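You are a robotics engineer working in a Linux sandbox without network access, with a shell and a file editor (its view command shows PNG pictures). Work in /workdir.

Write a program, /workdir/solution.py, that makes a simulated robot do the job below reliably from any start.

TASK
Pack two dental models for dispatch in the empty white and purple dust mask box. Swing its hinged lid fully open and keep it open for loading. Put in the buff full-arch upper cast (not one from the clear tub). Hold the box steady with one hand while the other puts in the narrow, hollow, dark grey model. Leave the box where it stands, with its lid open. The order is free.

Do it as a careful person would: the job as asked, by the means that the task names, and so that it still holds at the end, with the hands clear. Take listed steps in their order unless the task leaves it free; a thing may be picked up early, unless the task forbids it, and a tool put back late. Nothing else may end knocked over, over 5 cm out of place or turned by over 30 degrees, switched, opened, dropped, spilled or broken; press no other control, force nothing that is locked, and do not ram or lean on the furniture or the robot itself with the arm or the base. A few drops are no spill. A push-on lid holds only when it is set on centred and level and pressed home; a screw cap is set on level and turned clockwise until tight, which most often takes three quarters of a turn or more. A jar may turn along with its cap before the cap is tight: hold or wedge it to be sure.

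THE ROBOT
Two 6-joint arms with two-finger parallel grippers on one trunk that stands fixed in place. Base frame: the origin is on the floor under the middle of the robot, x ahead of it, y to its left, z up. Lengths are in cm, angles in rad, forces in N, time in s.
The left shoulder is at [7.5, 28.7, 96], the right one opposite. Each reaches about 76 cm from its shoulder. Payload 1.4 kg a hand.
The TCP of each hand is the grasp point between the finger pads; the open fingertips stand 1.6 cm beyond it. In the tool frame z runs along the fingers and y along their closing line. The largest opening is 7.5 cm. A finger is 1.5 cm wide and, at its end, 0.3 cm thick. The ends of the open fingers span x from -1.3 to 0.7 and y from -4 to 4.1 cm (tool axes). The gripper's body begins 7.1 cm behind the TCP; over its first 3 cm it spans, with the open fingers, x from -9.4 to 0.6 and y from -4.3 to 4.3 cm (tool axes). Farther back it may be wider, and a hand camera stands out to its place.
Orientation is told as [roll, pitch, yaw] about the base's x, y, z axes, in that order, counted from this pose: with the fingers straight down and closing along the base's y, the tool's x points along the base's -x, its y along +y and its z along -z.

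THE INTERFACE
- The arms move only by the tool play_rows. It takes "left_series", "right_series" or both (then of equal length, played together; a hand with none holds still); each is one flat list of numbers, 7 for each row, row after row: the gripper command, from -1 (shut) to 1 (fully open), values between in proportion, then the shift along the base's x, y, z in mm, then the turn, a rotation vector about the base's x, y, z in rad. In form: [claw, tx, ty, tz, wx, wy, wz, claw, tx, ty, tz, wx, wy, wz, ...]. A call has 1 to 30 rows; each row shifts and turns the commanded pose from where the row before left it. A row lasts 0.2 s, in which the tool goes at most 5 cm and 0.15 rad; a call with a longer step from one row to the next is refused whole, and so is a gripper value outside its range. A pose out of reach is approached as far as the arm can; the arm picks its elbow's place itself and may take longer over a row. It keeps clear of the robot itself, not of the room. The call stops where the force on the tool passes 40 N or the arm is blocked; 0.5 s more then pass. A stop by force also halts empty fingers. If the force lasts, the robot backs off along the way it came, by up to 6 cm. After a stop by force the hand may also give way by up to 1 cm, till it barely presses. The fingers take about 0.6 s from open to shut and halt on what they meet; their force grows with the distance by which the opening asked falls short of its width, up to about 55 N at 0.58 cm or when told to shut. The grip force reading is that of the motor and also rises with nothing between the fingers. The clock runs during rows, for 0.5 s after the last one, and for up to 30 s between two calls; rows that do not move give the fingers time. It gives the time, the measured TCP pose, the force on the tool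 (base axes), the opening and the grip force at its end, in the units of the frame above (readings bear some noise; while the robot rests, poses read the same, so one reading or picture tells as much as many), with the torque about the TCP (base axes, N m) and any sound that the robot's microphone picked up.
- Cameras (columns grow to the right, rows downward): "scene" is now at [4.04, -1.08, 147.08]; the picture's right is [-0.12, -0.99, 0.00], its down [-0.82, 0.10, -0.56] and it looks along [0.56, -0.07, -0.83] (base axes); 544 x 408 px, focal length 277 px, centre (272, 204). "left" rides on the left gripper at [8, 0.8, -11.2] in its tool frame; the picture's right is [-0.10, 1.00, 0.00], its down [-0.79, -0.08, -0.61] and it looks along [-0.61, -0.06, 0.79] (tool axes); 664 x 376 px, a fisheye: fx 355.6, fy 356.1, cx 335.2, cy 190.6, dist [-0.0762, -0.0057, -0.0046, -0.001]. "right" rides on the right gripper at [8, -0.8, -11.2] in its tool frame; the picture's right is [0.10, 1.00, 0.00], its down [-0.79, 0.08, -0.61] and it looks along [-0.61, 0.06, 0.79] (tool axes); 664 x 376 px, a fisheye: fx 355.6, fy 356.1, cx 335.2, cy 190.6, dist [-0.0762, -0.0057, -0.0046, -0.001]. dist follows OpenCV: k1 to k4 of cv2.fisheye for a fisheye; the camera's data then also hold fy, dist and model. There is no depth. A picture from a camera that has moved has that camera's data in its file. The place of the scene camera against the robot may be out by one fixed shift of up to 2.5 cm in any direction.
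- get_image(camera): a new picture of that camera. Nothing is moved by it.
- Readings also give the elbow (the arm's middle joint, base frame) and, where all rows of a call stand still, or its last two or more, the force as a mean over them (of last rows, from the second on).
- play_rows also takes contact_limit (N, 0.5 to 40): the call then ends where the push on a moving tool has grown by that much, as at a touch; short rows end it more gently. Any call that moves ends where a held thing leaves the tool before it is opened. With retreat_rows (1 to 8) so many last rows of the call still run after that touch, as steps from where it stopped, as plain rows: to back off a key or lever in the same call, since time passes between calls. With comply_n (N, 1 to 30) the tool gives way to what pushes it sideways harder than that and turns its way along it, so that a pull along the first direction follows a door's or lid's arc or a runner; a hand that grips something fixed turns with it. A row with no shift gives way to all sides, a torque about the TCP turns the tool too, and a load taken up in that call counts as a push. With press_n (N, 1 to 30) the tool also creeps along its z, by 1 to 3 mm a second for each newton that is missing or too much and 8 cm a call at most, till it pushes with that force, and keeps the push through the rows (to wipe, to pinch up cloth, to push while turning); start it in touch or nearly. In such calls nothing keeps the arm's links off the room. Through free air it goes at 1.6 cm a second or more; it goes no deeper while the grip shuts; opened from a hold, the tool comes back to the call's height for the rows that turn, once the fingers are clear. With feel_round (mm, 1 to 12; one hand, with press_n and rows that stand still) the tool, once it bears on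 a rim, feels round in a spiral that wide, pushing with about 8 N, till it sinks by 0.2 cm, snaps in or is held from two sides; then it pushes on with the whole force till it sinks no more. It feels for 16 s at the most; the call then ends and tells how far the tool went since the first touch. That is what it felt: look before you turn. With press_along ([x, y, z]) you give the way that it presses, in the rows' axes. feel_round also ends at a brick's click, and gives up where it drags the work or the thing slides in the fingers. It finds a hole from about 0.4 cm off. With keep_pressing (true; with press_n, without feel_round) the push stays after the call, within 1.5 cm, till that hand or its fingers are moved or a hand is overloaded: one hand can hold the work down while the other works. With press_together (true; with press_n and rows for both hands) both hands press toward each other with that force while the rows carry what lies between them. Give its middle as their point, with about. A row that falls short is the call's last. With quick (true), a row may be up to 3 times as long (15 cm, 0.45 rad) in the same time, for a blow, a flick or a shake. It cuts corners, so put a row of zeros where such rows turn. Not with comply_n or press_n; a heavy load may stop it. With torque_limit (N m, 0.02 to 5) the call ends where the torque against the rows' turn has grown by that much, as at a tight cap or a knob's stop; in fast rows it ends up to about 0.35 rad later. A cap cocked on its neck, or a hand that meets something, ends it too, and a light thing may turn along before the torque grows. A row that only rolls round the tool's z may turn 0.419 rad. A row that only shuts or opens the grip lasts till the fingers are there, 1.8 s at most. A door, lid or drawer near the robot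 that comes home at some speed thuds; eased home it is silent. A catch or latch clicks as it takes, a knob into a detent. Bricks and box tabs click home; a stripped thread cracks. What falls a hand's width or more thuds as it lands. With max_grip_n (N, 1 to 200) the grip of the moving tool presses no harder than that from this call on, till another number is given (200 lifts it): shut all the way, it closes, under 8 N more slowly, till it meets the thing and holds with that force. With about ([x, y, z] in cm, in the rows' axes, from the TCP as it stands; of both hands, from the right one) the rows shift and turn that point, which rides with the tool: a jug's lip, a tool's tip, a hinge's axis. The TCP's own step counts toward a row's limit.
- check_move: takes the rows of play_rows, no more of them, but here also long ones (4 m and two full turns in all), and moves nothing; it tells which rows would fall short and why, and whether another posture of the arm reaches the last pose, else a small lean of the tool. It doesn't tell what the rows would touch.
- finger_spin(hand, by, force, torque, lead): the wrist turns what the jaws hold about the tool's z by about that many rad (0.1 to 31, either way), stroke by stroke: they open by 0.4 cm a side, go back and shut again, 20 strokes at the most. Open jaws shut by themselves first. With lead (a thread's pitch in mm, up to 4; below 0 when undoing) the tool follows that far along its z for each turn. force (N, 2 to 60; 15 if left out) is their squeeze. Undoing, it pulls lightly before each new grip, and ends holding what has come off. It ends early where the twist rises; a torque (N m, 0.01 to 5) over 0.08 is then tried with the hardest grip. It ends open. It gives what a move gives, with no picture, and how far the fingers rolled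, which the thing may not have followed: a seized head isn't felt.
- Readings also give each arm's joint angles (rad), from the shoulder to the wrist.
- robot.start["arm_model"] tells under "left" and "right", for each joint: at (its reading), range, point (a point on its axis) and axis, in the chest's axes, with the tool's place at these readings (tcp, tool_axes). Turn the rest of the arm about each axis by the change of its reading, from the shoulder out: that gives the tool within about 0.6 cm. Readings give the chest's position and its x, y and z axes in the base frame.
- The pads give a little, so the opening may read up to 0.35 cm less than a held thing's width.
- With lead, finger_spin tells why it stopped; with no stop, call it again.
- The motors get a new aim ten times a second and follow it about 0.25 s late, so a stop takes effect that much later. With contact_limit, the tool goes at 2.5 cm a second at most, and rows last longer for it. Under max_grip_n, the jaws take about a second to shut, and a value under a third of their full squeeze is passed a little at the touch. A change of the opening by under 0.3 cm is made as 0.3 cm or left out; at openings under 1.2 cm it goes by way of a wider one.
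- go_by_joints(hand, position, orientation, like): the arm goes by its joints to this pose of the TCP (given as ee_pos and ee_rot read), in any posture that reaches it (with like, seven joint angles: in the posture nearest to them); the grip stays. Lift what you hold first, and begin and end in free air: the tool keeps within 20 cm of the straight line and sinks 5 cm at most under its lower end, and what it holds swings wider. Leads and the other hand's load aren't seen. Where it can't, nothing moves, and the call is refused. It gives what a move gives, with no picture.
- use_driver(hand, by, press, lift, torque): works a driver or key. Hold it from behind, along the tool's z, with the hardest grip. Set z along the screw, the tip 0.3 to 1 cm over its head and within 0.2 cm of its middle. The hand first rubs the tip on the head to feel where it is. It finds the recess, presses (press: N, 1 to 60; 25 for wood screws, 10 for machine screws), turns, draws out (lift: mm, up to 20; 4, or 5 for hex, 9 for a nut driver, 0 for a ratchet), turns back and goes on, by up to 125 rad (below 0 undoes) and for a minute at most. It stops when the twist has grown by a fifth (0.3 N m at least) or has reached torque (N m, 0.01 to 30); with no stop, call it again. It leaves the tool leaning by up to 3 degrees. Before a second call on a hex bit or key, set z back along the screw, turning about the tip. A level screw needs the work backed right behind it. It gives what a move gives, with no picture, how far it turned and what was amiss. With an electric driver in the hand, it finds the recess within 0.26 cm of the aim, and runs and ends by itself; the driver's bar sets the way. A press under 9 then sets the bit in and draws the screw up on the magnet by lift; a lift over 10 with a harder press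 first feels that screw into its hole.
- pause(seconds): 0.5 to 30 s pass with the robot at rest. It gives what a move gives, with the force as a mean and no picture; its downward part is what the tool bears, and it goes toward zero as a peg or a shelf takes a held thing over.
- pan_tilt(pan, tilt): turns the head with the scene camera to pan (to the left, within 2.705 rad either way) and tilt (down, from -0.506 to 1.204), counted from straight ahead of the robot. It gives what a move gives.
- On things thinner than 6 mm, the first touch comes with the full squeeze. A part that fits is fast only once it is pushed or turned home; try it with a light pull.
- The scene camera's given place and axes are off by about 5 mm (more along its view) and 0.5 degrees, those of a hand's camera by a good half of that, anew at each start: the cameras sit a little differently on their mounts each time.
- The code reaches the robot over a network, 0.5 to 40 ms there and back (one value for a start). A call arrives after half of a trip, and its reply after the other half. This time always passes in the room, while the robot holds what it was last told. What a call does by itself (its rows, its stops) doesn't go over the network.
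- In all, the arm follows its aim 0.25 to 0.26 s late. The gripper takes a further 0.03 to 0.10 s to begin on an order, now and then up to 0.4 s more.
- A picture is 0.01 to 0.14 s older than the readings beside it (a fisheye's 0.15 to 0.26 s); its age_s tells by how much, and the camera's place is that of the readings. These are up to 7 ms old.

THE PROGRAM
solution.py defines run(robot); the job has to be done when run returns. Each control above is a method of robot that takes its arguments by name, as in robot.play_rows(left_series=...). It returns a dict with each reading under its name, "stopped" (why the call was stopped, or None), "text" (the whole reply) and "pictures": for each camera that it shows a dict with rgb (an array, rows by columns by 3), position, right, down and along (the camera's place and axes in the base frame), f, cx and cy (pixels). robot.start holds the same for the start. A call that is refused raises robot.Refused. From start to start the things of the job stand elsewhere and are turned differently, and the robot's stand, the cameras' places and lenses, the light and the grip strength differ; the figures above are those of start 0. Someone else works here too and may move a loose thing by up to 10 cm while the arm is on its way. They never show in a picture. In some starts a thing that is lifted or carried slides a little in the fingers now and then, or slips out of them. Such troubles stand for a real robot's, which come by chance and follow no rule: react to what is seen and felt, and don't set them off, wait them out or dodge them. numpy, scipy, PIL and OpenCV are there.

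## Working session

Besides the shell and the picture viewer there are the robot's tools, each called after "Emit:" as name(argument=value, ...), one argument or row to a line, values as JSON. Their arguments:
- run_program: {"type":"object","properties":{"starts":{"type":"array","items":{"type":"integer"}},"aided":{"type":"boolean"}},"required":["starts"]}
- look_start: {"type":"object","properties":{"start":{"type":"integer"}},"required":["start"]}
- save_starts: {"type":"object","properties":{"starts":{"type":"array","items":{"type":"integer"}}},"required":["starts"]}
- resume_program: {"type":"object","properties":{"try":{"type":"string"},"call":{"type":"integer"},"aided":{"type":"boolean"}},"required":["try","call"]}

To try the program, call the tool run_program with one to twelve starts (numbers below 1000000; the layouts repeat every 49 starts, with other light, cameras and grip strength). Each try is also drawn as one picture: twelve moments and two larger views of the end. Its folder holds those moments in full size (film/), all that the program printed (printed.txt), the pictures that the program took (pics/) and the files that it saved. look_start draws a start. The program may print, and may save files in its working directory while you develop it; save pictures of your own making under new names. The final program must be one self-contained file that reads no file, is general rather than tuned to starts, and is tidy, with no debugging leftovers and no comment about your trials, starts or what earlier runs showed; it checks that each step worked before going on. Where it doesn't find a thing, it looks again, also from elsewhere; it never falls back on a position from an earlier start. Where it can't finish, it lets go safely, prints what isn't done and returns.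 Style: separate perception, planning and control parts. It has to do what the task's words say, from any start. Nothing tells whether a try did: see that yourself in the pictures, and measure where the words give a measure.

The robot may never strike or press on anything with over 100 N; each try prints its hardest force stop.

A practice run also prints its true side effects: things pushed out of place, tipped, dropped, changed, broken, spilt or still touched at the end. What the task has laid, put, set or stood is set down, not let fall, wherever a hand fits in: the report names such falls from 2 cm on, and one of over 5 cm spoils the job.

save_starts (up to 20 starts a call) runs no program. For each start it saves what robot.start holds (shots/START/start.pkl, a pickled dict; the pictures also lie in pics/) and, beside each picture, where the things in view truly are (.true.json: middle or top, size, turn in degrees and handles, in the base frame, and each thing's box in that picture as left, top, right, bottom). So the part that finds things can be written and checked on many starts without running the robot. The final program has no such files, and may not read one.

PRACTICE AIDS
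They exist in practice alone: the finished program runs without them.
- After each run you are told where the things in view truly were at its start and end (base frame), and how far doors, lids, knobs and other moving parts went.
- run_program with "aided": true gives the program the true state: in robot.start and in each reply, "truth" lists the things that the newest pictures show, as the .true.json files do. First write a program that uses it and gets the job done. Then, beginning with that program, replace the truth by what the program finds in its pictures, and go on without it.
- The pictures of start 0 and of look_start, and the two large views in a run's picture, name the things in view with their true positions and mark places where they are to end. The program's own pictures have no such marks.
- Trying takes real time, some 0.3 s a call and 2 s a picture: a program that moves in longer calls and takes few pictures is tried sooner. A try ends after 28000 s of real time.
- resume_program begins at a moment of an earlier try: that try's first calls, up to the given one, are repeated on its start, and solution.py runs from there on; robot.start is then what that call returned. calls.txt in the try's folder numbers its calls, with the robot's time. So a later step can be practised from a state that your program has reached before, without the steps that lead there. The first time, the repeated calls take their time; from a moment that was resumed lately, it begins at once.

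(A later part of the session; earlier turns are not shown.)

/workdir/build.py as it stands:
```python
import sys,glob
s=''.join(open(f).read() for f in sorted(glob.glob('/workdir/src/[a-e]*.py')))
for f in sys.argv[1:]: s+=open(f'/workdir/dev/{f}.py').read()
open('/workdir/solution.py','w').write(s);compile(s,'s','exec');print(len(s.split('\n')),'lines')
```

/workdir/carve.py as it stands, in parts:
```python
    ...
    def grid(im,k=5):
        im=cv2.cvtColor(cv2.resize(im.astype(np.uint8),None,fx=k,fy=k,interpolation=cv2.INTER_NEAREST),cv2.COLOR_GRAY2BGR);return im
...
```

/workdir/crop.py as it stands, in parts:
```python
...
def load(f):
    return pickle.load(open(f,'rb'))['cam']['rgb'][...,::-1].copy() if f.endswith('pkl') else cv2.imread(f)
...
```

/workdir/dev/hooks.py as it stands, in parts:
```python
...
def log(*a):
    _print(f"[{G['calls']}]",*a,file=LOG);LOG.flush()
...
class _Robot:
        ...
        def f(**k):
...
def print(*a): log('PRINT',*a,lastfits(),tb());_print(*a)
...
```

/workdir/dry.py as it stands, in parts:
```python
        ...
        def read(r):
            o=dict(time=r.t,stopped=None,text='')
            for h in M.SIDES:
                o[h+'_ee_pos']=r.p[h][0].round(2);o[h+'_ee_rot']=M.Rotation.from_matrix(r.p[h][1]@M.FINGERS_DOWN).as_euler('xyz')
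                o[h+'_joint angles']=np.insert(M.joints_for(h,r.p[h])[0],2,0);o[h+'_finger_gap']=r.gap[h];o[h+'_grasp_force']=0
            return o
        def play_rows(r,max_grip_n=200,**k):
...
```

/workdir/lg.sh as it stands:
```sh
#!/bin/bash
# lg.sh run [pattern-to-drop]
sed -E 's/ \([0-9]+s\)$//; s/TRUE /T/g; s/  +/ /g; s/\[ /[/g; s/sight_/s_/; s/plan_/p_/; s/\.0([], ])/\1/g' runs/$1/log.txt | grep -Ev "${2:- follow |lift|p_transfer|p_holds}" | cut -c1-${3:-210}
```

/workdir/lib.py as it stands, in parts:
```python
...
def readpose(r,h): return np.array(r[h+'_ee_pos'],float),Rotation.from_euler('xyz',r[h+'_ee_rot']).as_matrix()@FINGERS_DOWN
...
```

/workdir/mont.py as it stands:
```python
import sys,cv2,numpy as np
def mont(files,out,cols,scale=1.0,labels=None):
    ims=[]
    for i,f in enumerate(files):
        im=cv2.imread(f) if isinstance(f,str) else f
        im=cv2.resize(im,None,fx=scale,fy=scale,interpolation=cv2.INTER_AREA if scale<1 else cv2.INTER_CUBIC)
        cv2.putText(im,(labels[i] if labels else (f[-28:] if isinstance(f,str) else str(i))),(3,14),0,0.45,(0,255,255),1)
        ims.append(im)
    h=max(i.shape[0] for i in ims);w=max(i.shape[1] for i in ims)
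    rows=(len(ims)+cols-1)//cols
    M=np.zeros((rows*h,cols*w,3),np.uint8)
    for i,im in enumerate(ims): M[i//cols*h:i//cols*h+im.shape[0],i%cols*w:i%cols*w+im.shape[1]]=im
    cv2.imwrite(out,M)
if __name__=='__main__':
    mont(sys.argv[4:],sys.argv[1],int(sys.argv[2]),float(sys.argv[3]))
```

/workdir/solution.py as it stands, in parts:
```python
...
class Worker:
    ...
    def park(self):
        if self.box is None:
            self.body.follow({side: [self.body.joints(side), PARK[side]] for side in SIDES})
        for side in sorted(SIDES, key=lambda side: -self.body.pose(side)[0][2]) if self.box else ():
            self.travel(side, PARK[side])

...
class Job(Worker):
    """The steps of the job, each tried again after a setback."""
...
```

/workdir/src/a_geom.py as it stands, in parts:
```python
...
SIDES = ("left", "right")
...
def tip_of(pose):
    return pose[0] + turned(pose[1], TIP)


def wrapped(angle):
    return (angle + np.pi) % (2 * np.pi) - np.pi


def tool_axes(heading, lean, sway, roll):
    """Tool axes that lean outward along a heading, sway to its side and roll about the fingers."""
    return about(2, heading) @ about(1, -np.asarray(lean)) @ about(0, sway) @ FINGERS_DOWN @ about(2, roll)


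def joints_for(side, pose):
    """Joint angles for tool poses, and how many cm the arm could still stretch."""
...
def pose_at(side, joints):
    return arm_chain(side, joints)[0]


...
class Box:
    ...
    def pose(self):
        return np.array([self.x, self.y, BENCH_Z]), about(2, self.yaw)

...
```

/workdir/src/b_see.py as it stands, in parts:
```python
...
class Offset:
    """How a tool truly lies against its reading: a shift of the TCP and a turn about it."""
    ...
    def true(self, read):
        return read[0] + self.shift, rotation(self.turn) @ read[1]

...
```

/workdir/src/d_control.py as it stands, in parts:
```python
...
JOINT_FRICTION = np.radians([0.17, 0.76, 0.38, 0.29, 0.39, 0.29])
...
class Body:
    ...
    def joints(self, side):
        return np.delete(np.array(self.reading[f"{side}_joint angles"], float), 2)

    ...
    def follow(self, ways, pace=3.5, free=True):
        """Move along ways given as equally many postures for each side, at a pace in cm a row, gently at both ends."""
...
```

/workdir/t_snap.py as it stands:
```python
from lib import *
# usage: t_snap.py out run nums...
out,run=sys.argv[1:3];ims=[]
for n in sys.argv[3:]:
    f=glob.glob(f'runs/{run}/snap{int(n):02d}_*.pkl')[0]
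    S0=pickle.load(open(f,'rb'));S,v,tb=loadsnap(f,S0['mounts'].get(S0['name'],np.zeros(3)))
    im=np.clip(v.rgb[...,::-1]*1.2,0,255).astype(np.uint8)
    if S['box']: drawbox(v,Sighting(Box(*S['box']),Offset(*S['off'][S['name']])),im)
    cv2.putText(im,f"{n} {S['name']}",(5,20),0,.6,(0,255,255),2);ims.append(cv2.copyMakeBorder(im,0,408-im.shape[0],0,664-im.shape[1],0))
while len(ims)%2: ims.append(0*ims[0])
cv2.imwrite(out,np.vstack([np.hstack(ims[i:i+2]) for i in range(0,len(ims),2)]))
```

```bash
cd /workdir && export OMP_NUM_THREADS=1 OPENBLAS_NUM_THREADS=1 && python t_snap.py v/a.png 014_start22 11 12 15 21 && grep -E "^\[(5[89]|6[0-7])\] follow" runs/014_start22/log.txt; python - <<'E'
from lib import *
for n in (12,15,21):
    S=pickle.load(open(glob.glob(f'runs/014_start22/snap{n}*')[0],'rb'));p=Offset(*S['off']['left']).true(readpose(S['read'],'left'));th=S['things']['buff cast']
    print(n,p[0],'z',p[1][:,2],'y',p[1][:,1],'x',p[1][:,0],'in cast frame y',th[1].T@p[1][:,1],'z',th[1].T@p[1][:,2])
J=pickle.load(open('runs/014_start22/joints.pkl','rb'))
for c,h,q0,aim,q,hd,sag,n in J:
    if 58<=c<=67: print(c,h,n,pose_at(h,q)[0],pose_at(h,aim)[0],np.degrees(aim-q).round(1),hd)
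E
```

```text
12 [ 49.78 -10.96  80.65] z [ 0.15 -0.67 -0.73] y [ 0.98  0.21 -0.  ] x [-0.16  0.71 -0.68] in cast frame y [-0.36 -0.93 -0.  ] z [-0.64  0.25 -0.73]
15 [51.91 -9.75 80.41] z [ 0.22 -0.72 -0.65] y [ 0.95  0.3  -0.  ] x [-0.2   0.62 -0.76] in cast frame y [-0.36 -0.93 -0.  ] z [-0.7   0.27 -0.65]
21 [57.22 -9.92 80.55] z [ 0.53 -0.5  -0.68] y [0.68 0.73 0.  ] x [-0.5   0.47 -0.73] in cast frame y [-0.36 -0.93  0.  ] z [-0.68  0.26 -0.68]
59 left 3 [ 50.02 -11.07  79.03] [ 50.22 -11.26  78.79] [-0.1  0.8 -0.9 -0.2 -0.4 -0.3] [-1.  1. -1. -1. -1. -1.]
60 left 2 [ 50.08 -11.57  79.2 ] [ 49.92 -11.78  78.89] [ 0.1  0.4 -0.  -0.3 -0.5 -0.3] [ 1.  1. -1. -1. -1. -1.]
61 left 2 [ 49.82 -11.25  78.82] [ 50.06 -11.33  79.91] [-0.1 -1.3  0.5 -0.3 -0.1  0.3] [-1. -1.  1. -1. -1.  1.]
62 left 2 [ 50.28 -11.48  79.57] [ 50.46 -11.75  80.63] [ 0.2 -0.9 -0.5  0.5  0.3 -0.1] [ 1. -1. -1. -1.  1. -1.]
63 left 6 [ 49.93 -11.59  76.56] [ 49.6  -11.58  75.7 ] [ 0.1  1.3 -0.9  0.7 -0.3  0.1] [ 1.  1. -1. -1. -1.  1.]
64 left 2 [ 49.86 -11.01  75.59] [ 49.94 -10.89  75.11] [-0.1  0.8 -0.7  0.4  0.2 -0.3] [-1.  1. -1.  1.  1. -1.]
65 left 3 [ 49.76 -11.68  75.97] [ 49.88 -11.96  76.91] [ 0.  -1.   0.3 -0.2 -0.4  0. ] [ 1. -1.  1. -1. -1.  1.]
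66 left 2 [ 50.22 -11.31  76.02] [ 50.57 -11.31  77.02] [-0.1 -1.1  0.3  0.   0.2 -0.1] [-1. -1.  1. -1.  1. -1.]
67 left 3 [ 50.22 -11.35  76.49] [ 50.57 -11.31  77.02] [-0.1 -0.6  0.3 -0.4  0.3 -0.2] [-1. -1.  1. -1.  1. -1.]
```

View /workdir/v/a.png

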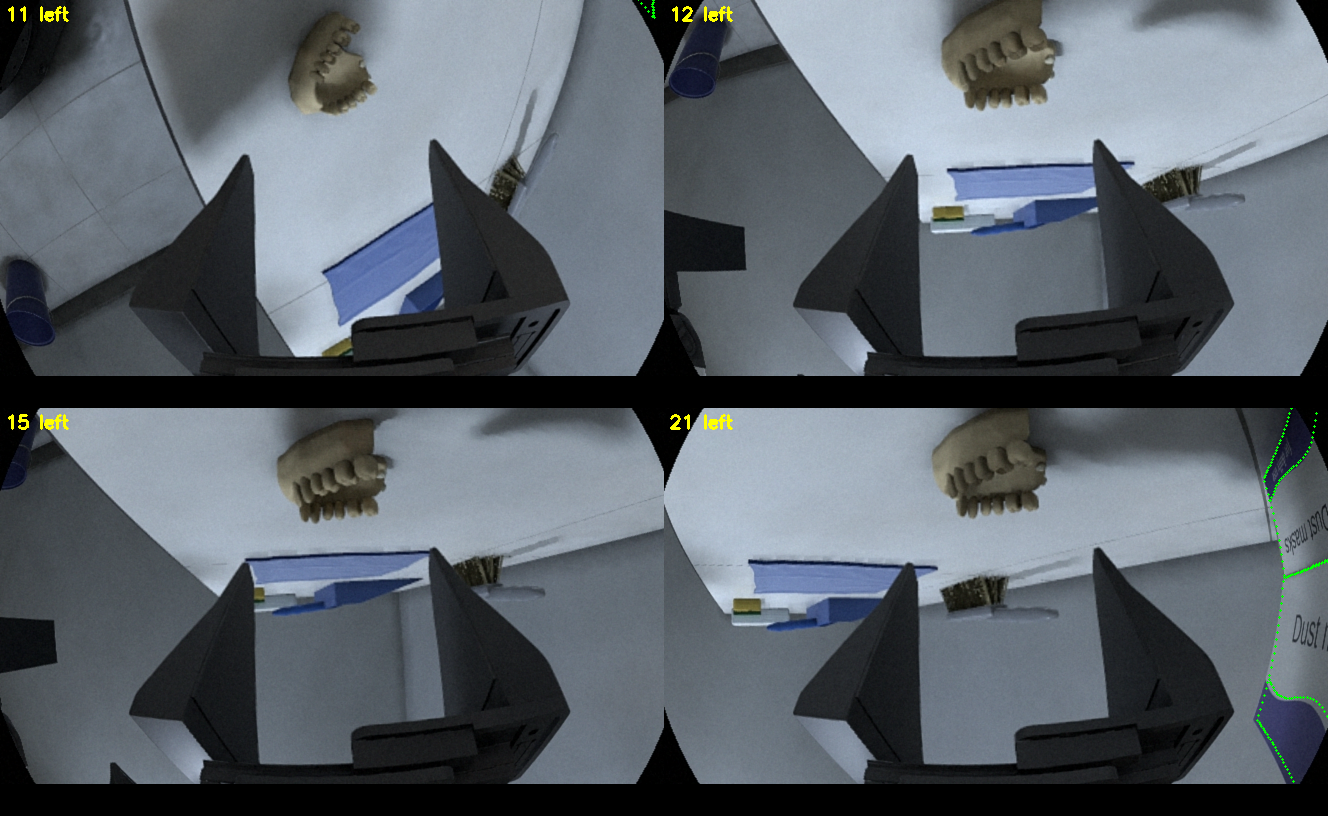

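```bash
cd /workdir && export OMP_NUM_THREADS=1 OPENBLAS_NUM_THREADS=1 && cat > t_j.py <<'E'
from lib import *
import matplotlib;matplotlib.use('Agg');import matplotlib.pyplot as P
runs=sys.argv[1:];fig,ax=P.subplots(len(runs),6,figsize=(16,3*len(runs)),squeeze=False)
for r,run in enumerate(runs):
    J=pickle.load(open(f'runs/{run}/joints.pkl','rb'))
    for c,h,q0,aim,q,hd,sag,n in J:
        if np.abs(q-q0).max()<1e-3: continue
        for k in range(6):
            d=np.degrees(q[k]-q0[k]);ax[r,k].plot(np.sign(d)*np.log10(1+abs(d)*5),np.degrees(wrapped(aim[k]-q[k])),'.' if hd[k]>0 else 'x',color='rb'[h=='right'] if n>4 else 'mc'[h=='right'],ms=4)
    for k in range(6): ax[r,k].grid();ax[r,k].set_ylim(-1.8,1.8)
P.tight_layout();P.savefig('v/a.png',dpi=80)
E
python t_j.py 014_start1 014_start3 014_start22 2>&1 | tail -1
```

```text
ModuleNotFoundError: No module named 'matplotlib'
```

View /workdir/v/a.png

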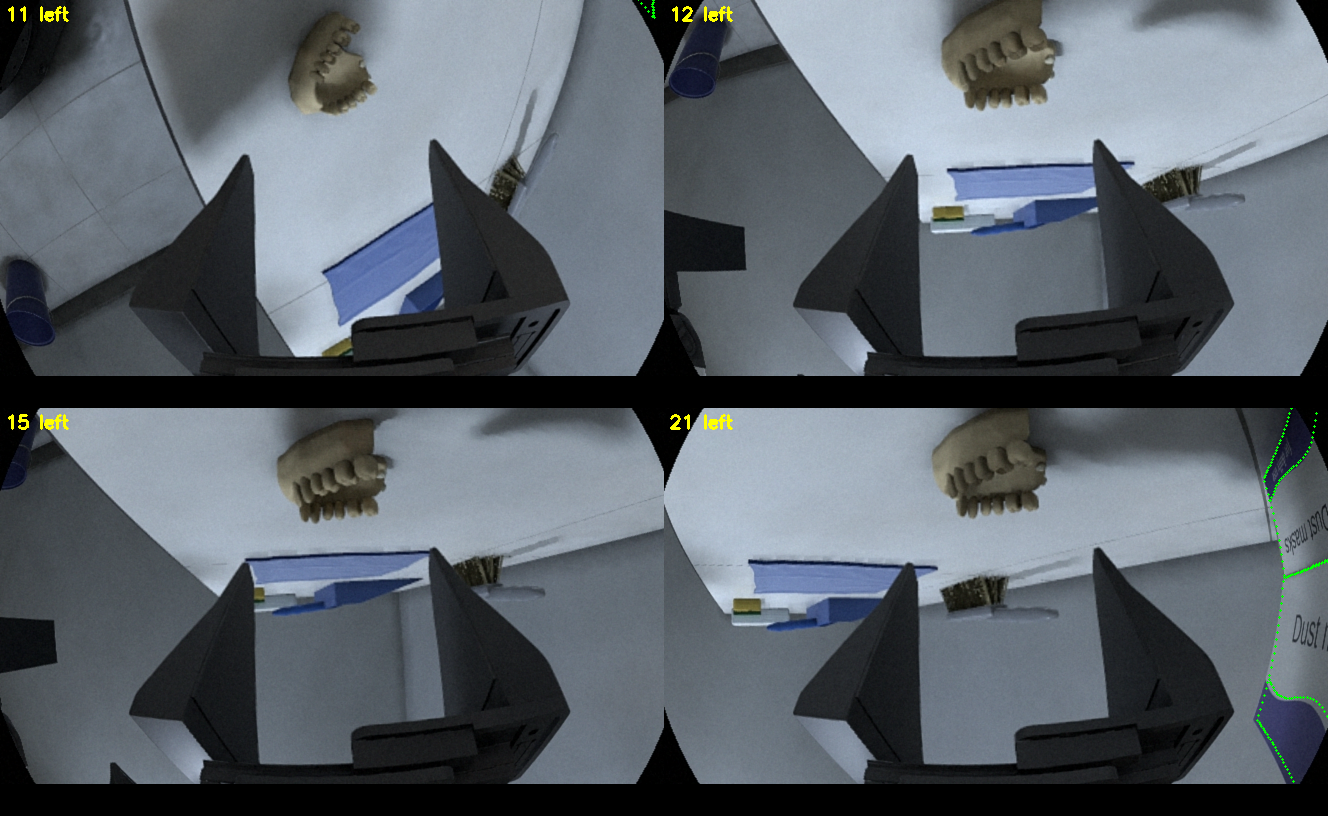

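```bash
cd /workdir && export OMP_NUM_THREADS=1 OPENBLAS_NUM_THREADS=1 && cat > t_j.py <<'E'
from lib import *
runs=sys.argv[1:];ims=[]
for run in runs:
    J=pickle.load(open(f'runs/{run}/joints.pkl','rb'))
    for k in range(6):
        im=np.full((220,210,3),255,np.uint8)
        for y in(-1,0,1): cv2.line(im,(0,110-60*y),(210,110-60*y),(200,200,200))
        cv2.line(im,(105,0),(105,220),(200,200,200));cv2.line(im,(0,0),(0,220),0)
        for c,h,q0,aim,q,hd,sag,n in J:
            if np.abs(q-q0).max()<1e-3: continue
            d=np.degrees(q[k]-q0[k]);p=(int(105+35*np.sign(d)*np.log10(1+abs(d)*10)),int(110-60*np.degrees(wrapped(aim[k]-q[k]))))
            cv2.circle(im,p,2,(0,0,220) if h=='left' else (220,0,0),-1 if n>4 else 1)
        ims.append(im)
mont(ims,'v/a.png',6,1)
E
python t_j.py 014_start1 014_start3 014_start22
```

```text
(no output)
```

View /workdir/v/a.png

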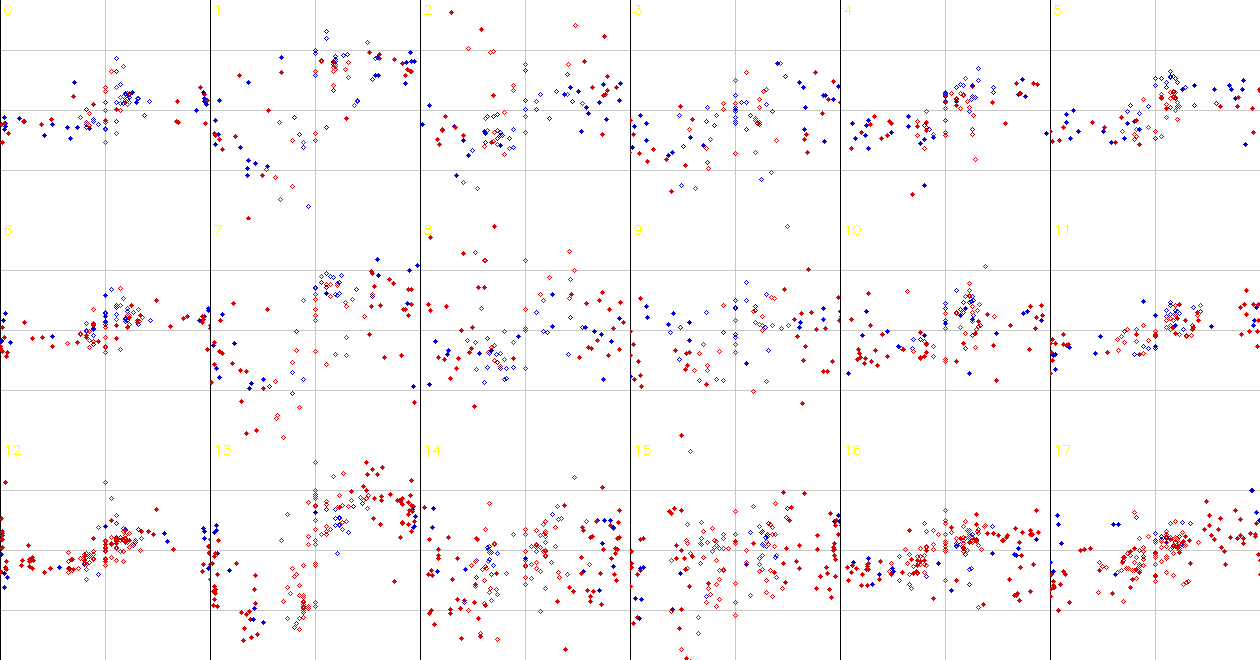

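```bash
cd /workdir && export OMP_NUM_THREADS=1 OPENBLAS_NUM_THREADS=1 && cat > t_j2.py <<'E'
from lib import *
D=[]
for run in sys.argv[1:]:
    J=pickle.load(open(f'runs/{run}/joints.pkl','rb'));L=open(f'runs/{run}/log.txt').read()
    import re
    touch={int(x) for x in re.findall(r'\[(\d+)\] +(?:lift|follow l \[[^\]]*\] r)',L)}
    for h in SIDES: D.append([(c in touch or np.abs(q-q0).max()<1e-3,h,q0,aim,q,hd,n) for c,hh,q0,aim,q,hd,sag,n in J if hh==h])
def ev(F,gain,decay=1):
    E={k:[] for k in('nudge','glide','travel')}
    for seq in D:
        sag=np.zeros(6)
        for skip,h,q0,aim,q,hd,n in seq:
            if skip: continue
            mv=np.abs(q-q0).max();k='travel' if mv>.35 else 'nudge' if n<=3 else 'glide'
            if k=='travel': sag=sag*decay
            res=wrapped(aim-q)-F*hd-sag
            E[k].append(tip_of(pose_at(h,q))-tip_of(pose_at(h,q+res)));sag=sag+gain*res
    return ' '.join(f"{k} {len(e)} {np.sqrt(np.mean(np.square(e),0)).round(2)} p90 {np.percentile(np.linalg.norm(e,axis=1),90):.2f}" for k,e in E.items())
for gain in(0,.15,.3,.6,1):
    for sc in(1,.8): print(gain,sc,ev(JOINT_FRICTION*sc,gain))
A=[(np.degrees(wrapped(aim-q)),hd,n,np.abs(q-q0).max()) for seq in D for skip,h,q0,aim,q,hd,n in seq if not skip]
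for nm,f in(('nudge',lambda n,m:n<=3),('glide',lambda n,m:n>3 and m<.35),('travel',lambda n,m:m>=.35)):
    X=np.array([a[0] for a in A if f(*a[2:])]);H=np.array([a[1] for a in A if f(*a[2:])]);F=(X*H).mean(0);r=X-F*H;print(nm,'F',F,'mean',r.mean(0),'sd',r.std(0));
print(np.corrcoef(r.T))
E
python t_j2.py 014_start1 014_start3 014_start22
```

```text
0 1 nudge 124 [0.21 0.2  0.39] p90 0.72 glide 64 [0.2  0.18 0.41] p90 0.75 travel 103 [0.15 0.13 0.22] p90 0.45
0 0.8 nudge 124 [0.2  0.2  0.42] p90 0.80 glide 64 [0.2  0.18 0.46] p90 0.79 travel 103 [0.14 0.13 0.19] p90 0.45
0.15 1 nudge 124 [0.19 0.2  0.36] p90 0.62 glide 64 [0.15 0.16 0.35] p90 0.60 travel 103 [0.14 0.12 0.2 ] p90 0.37
0.15 0.8 nudge 124 [0.18 0.19 0.4 ] p90 0.75 glide 64 [0.15 0.16 0.44] p90 0.71 travel 103 [0.12 0.13 0.19] p90 0.40
0.3 1 nudge 124 [0.19 0.19 0.34] p90 0.60 glide 64 [0.15 0.17 0.38] p90 0.65 travel 103 [0.15 0.13 0.23] p90 0.42
0.3 0.8 nudge 124 [0.18 0.18 0.38] p90 0.66 glide 64 [0.16 0.18 0.49] p90 0.83 travel 103 [0.14 0.14 0.21] p90 0.44
0.6 1 nudge 124 [0.18 0.18 0.3 ] p90 0.59 glide 64 [0.16 0.19 0.44] p90 0.74 travel 103 [0.17 0.15 0.28] p90 0.52
0.6 0.8 nudge 124 [0.17 0.16 0.35] p90 0.67 glide 64 [0.16 0.2  0.56] p90 0.94 travel 103 [0.16 0.15 0.25] p90 0.54
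1 1 nudge 124 [0.2  0.19 0.29] p90 0.64 glide 64 [0.16 0.19 0.45] p90 0.74 travel 103 [0.2  0.17 0.36] p90 0.67
1 0.8 nudge 124 [0.19 0.17 0.34] p90 0.72 glide 64 [0.16 0.2  0.58] p90 0.95 travel 103 [0.19 0.17 0.32] p90 0.65
nudge F [0.17 0.64 0.26 0.21 0.25 0.13] mean [-0.   -0.07  0.06 -0.14  0.   -0.07] sd [0.16 0.41 0.56 0.54 0.2  0.23]
glide F [0.19 0.9  0.29 0.34 0.32 0.23] mean [-0.01 -0.21 -0.04 -0.28 -0.05 -0.05] sd [0.12 0.4  0.76 0.58 0.17 0.22]
travel F [0.18 0.57 0.32 0.26 0.24 0.27] mean [-0.    0.01 -0.01 -0.15 -0.11 -0.02] sd [0.21 0.34 0.44 0.38 0.26 0.32]
[[ 1.   -0.1   0.07 -0.11  0.42  0.39]
 [-0.1   1.   -0.63  0.34 -0.02 -0.27]
 [ 0.07 -0.63  1.   -0.66  0.16  0.21]
 [-0.11  0.34 -0.66  1.   -0.07 -0.07]
 [ 0.42 -0.02  0.16 -0.07  1.    0.28]
 [ 0.39 -0.27  0.21 -0.07  0.28  1.  ]]
```

```bash
cd /workdir && cat > dev/x_joint.py <<'E'
def _run(robot):
    j=Job(robot);b=j.body;j.park();h='left';R=[]
    def raw(rows,tag):
        for r in rows: b.arms[h].aim=(b.arms[h].aim[0]+np.array(r),b.arms[h].aim[1])
        b.reading=robot.play_rows(left_series=[v for r in rows for v in (1,*(10*np.array(r,float)),0,0,0)])
        R.append((tag,b.arms[h].aim[0].copy(),b.pose(h)[0],np.degrees(joints_for(h,b.arms[h].aim)[0]-b.joints(h)),b.reading['left_ft_force']))
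    for P,ax in (((50,-8,92),tool_axes(-.7,.8,0,0)),((48,12,92),tool_axes(-.4,.3,0,0))):
        b.follow({h:[b.joints(h),joints_for(h,(np.array(P,float),ax))[0]]})
        for _ in range(3): raw([(0,0,0)]*3,'wait')
        for _ in range(12): raw([(0,0,-.25)],'dn')
        for _ in range(16): raw([(0,0,.25)],'up')
        for v,n in ((-1,4),(1,4),(-.25,16),(.25,16)):
            raw([(0,0,v)]*n,f'g{v}')
            for _ in range(2): raw([(0,0,0)]*3,'wait')
    pickle.dump(R,open('xj.pkl','wb'))
E
python build.py hooks x_joint
```

```text
2200 lines
```

Emit:
run_program(
  starts=[22],
)

```text
start 22: the program ran to its end; ended at 101 s after 90 calls; force stops 0; side effects: none; picture: runs/015_start22/film.png
truly, at the start (base frame, cm): dust mask box lid middle [64.1, 7.5, 80.9], turned to -0.0 degrees (shut 0.0, open 110.0); buff upper cast middle [50.0, -11.7, 75.4], turned 122.0 degrees; dust mask box middle [64.1, 7.5, 77.4], turned 160.0 degrees; hollow printed model middle [48.5, 27.4, 75.4], turned 176.0 degrees; small base former middle [59.2, 33.7, 75.6], turned -90.0 degrees; white cast scrap middle [64.2, 40.6, 76.7], turned -66.0 degrees
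truly, at the end (base frame, cm): dust mask box lid middle [64.1, 7.5, 80.9], turned to -0.0 degrees (shut 0.0, open 110.0); buff upper cast middle [50.0, -11.7, 75.4], turned 122.0 degrees; dust mask box middle [64.1, 7.5, 77.4], turned 160.0 degrees; hollow printed model middle [48.5, 27.4, 75.4], turned 176.0 degrees; small base former middle [59.2, 33.7, 75.6], turned -90.0 degrees; yellow cast scrap middle [69.5, 37.4, 77.8], turned -130.0 degrees; white cast scrap middle [64.2, 40.6, 76.7], turned -66.0 degrees; yellow cast scrap middle [67.8, 39.5, 77.4], turned -121.0 degrees; yellow upper cast middle [68.5, 38.3, 75.7], turned 33.0 degrees; pumice jar lid middle [84.0, 4.0, 81.1], turned -90.0 degrees; blue impression tray middle [70.1, 42.1, 78.2], turned 139.0 degrees; pumice jar middle [84.0, 4.0, 77.7], turned -90.0 degrees; clear tub middle [70.4, 41.5, 77.4], turned -148.0 degrees; yellow cast scrap middle [67.2, 44.4, 77.2], turned -146.0 degrees
truly, parts that move: dust mask box lid turns from 0 (shut) to 110 (open) degrees: -0 at the start, -0 to -0 on the way, -0 at the end
```

```bash
cd /workdir && python - <<'E'
import pickle,numpy as np,glob
np.set_printoptions(precision=2,suppress=True,linewidth=200,floatmode='fixed',sign=' ')
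R=pickle.load(open(sorted(glob.glob('runs/*/xj.pkl'))[-1],'rb'))
for i,(t,a,p,l,f) in enumerate(R):
    if i<43 or t not in('dn','up') or i%3==0: print(t,f'{p[2]:.2f}',(p-a).round(2),l[1:4])
E
```

```text
wait 91.41 [-0.02  0.26  0.28] [ 0.64 -0.41 -0.24]
wait 91.41 [-0.02  0.26  0.28] [ 0.64 -0.41 -0.24]
wait 91.41 [-0.02  0.26  0.28] [ 0.64 -0.41 -0.24]
dn 91.51 [ 0.09  0.17  0.63] [ 0.70 -0.03 -0.22]
dn 91.42 [ 0.19  0.16  0.79] [ 0.70  0.34 -0.43]
dn 91.34 [ 0.19  0.08  0.96] [ 0.71  0.59 -0.63]
dn 91.03 [ 0.15  0.07  0.90] [ 0.73  0.43 -0.48]
dn 90.71 [ 0.14  0.08  0.83] [ 0.81  0.38 -0.57]
dn 90.51 [ 0.13  0.12  0.88] [ 0.95  0.14 -0.36]
dn 90.22 [ 0.13  0.07  0.84] [ 0.87  0.13 -0.32]
dn 90.01 [ 0.24  0.10  0.88] [ 0.84  0.29 -0.28]
dn 89.83 [ 0.16  0.09  0.95] [ 0.88  0.32 -0.59]
dn 89.60 [ 0.15  0.08  0.97] [ 0.93  0.12 -0.37]
dn 89.26 [ 0.16  0.06  0.88] [ 0.80  0.25 -0.32]
dn 89.10 [ 0.20  0.04  0.97] [ 0.86  0.43 -0.50]
up 89.02 [ 0.21  0.06  0.64] [ 0.58  0.14 -0.03]
up 89.01 [ 0.18  0.04  0.38] [ 0.41 -0.17  0.43]
up 88.94 [ 0.12  0.13  0.06] [ 0.25 -0.48  0.50]
up 88.97 [ 0.09  0.16 -0.16] [ 0.10 -0.63  0.69]
up 89.12 [ 0.06  0.14 -0.26] [-0.05 -0.44  0.48]
up 89.22 [ 0.06  0.19 -0.41] [-0.20 -0.54  0.56]
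up 89.44 [ 0.11  0.13 -0.44] [-0.34 -0.42  0.52]
up 89.40 [ 0.02  0.21 -0.73] [-0.47 -0.66  0.60]
up 89.55 [ 0.08  0.22 -0.83] [-0.60 -0.61  0.69]
up 89.74 [ 0.03  0.18 -0.89] [-0.73 -0.57  0.61]
up 89.93 [ 0.05  0.17 -0.95] [-0.85 -0.54  0.58]
up 89.98 [ 0.04  0.22 -1.15] [-0.97 -0.52  0.56]
up 90.24 [ 0.06  0.20 -1.14] [-1.08 -0.22  0.26]
up 90.26 [ 0.03  0.24 -1.37] [-1.19 -0.61  0.59]
up 90.62 [ 0.07  0.18 -1.26] [-1.17 -0.39  0.46]
up 90.75 [ 0.05  0.29 -1.38] [-1.16 -0.62  0.57]
g-1 89.21 [ 0.31 -0.04  1.08] [ 0.69  0.84 -0.61]
wait 89.19 [ 0.32 -0.03  1.06] [ 0.69  0.84 -0.61]
wait 89.19 [ 0.32 -0.03  1.06] [ 0.69  0.84 -0.61]
g1 90.72 [-0.08  0.24 -1.41] [-1.04 -0.80  0.57]
wait 90.73 [-0.08  0.24 -1.40] [-1.04 -0.80  0.57]
wait 90.73 [-0.08  0.24 -1.40] [-1.04 -0.80  0.57]
g-0.25 88.93 [ 0.20 -0.05  0.80] [ 0.57  0.61 -0.50]
wait 88.92 [ 0.22 -0.01  0.79] [ 0.57  0.55 -0.50]
wait 88.92 [ 0.22 -0.01  0.79] [ 0.57  0.55 -0.50]
g0.25 90.74 [-0.01  0.19 -1.39] [-1.27 -0.39  0.51]
wait 90.73 [-0.01  0.19 -1.40] [-1.27 -0.39  0.51]
wait 90.73 [-0.01  0.19 -1.40] [-1.27 -0.39  0.51]
wait 91.94 [ 0.01 -0.06 -0.92] [-1.06 -0.26  0.52]
wait 91.94 [ 0.01 -0.06 -0.92] [-1.06 -0.26  0.52]
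wait 91.94 [ 0.01 -0.06 -0.92] [-1.06 -0.26  0.52]
dn 91.71 [ 0.03 -0.08 -0.40] [-0.83  0.54 -0.17]
dn 90.97 [-0.08 -0.05 -0.39] [-0.59  0.16 -0.20]
dn 90.53 [ 0.06 -0.14 -0.08] [-0.54  0.57 -0.32]
dn 89.76 [-0.02 -0.09 -0.10] [-0.20  0.27 -0.18]
up 90.01 [-0.10 -0.05 -0.60] [-0.54 -0.52  0.48]
up 90.58 [-0.14 -0.07 -0.78] [-0.59 -0.64  0.60]
up 91.18 [-0.15 -0.02 -0.93] [-0.71 -0.89  0.74]
up 91.88 [-0.10 -0.03 -0.98] [-0.78 -0.89  0.81]
up 92.68 [-0.06 -0.07 -0.93] [-0.78 -0.69  0.73]
g-1 89.93 [ 0.07 -0.09  0.07] [-0.09  0.32 -0.07]
wait 89.92 [ 0.06 -0.10  0.06] [-0.09  0.32 -0.07]
wait 89.92 [ 0.06 -0.10  0.06] [-0.09  0.32 -0.07]
g1 92.94 [-0.18 -0.02 -0.92] [-0.77 -0.87  0.50]
wait 92.98 [-0.12  0.02 -0.88] [-0.66 -0.76  0.50]
wait 92.98 [-0.12  0.02 -0.88] [-0.66 -0.76  0.50]
g-0.25 90.05 [ 0.06 -0.14  0.19] [-0.09  0.61 -0.35]
wait 90.05 [ 0.06 -0.14  0.19] [-0.09  0.61 -0.35]
wait 90.05 [ 0.06 -0.14  0.19] [-0.09  0.61 -0.35]
g0.25 93.04 [-0.10 -0.00 -0.82] [-0.66 -0.64  0.50]
wait 93.07 [-0.10 -0.02 -0.79] [-0.60 -0.64  0.56]
wait 93.07 [-0.10 -0.02 -0.79] [-0.60 -0.64  0.56]
```

```bash
cd /workdir && ls && wc -l src/*.py
```

```text
build.py
carve.py
crop.py
dev
dry.py
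fits.pkl
fr.py
grid.py
hulls.pkl
kin0.py
lg.sh
lib.py
loft.py
loft_c.pkl
loft_m.pkl
mont.py
mounts.pkl
pics
pu.py
runs
shots
snapm.py
solution.py
src
start0
t_b2.py
t_b3.py
t_fing.py
t_fit.py
t_h2.py
t_j.py
t_j2.py
t_m.py
t_mount.py
t_p2.py
t_p3.py
t_plan.py
t_snap.py
t_th.py
tab.py
tex0.py
v
   349 src/a_geom.py
   438 src/b_see.py
   178 src/b_things.py
   581 src/c_plan.py
   112 src/d_control.py
   427 src/e_job.py
  2085 total
```

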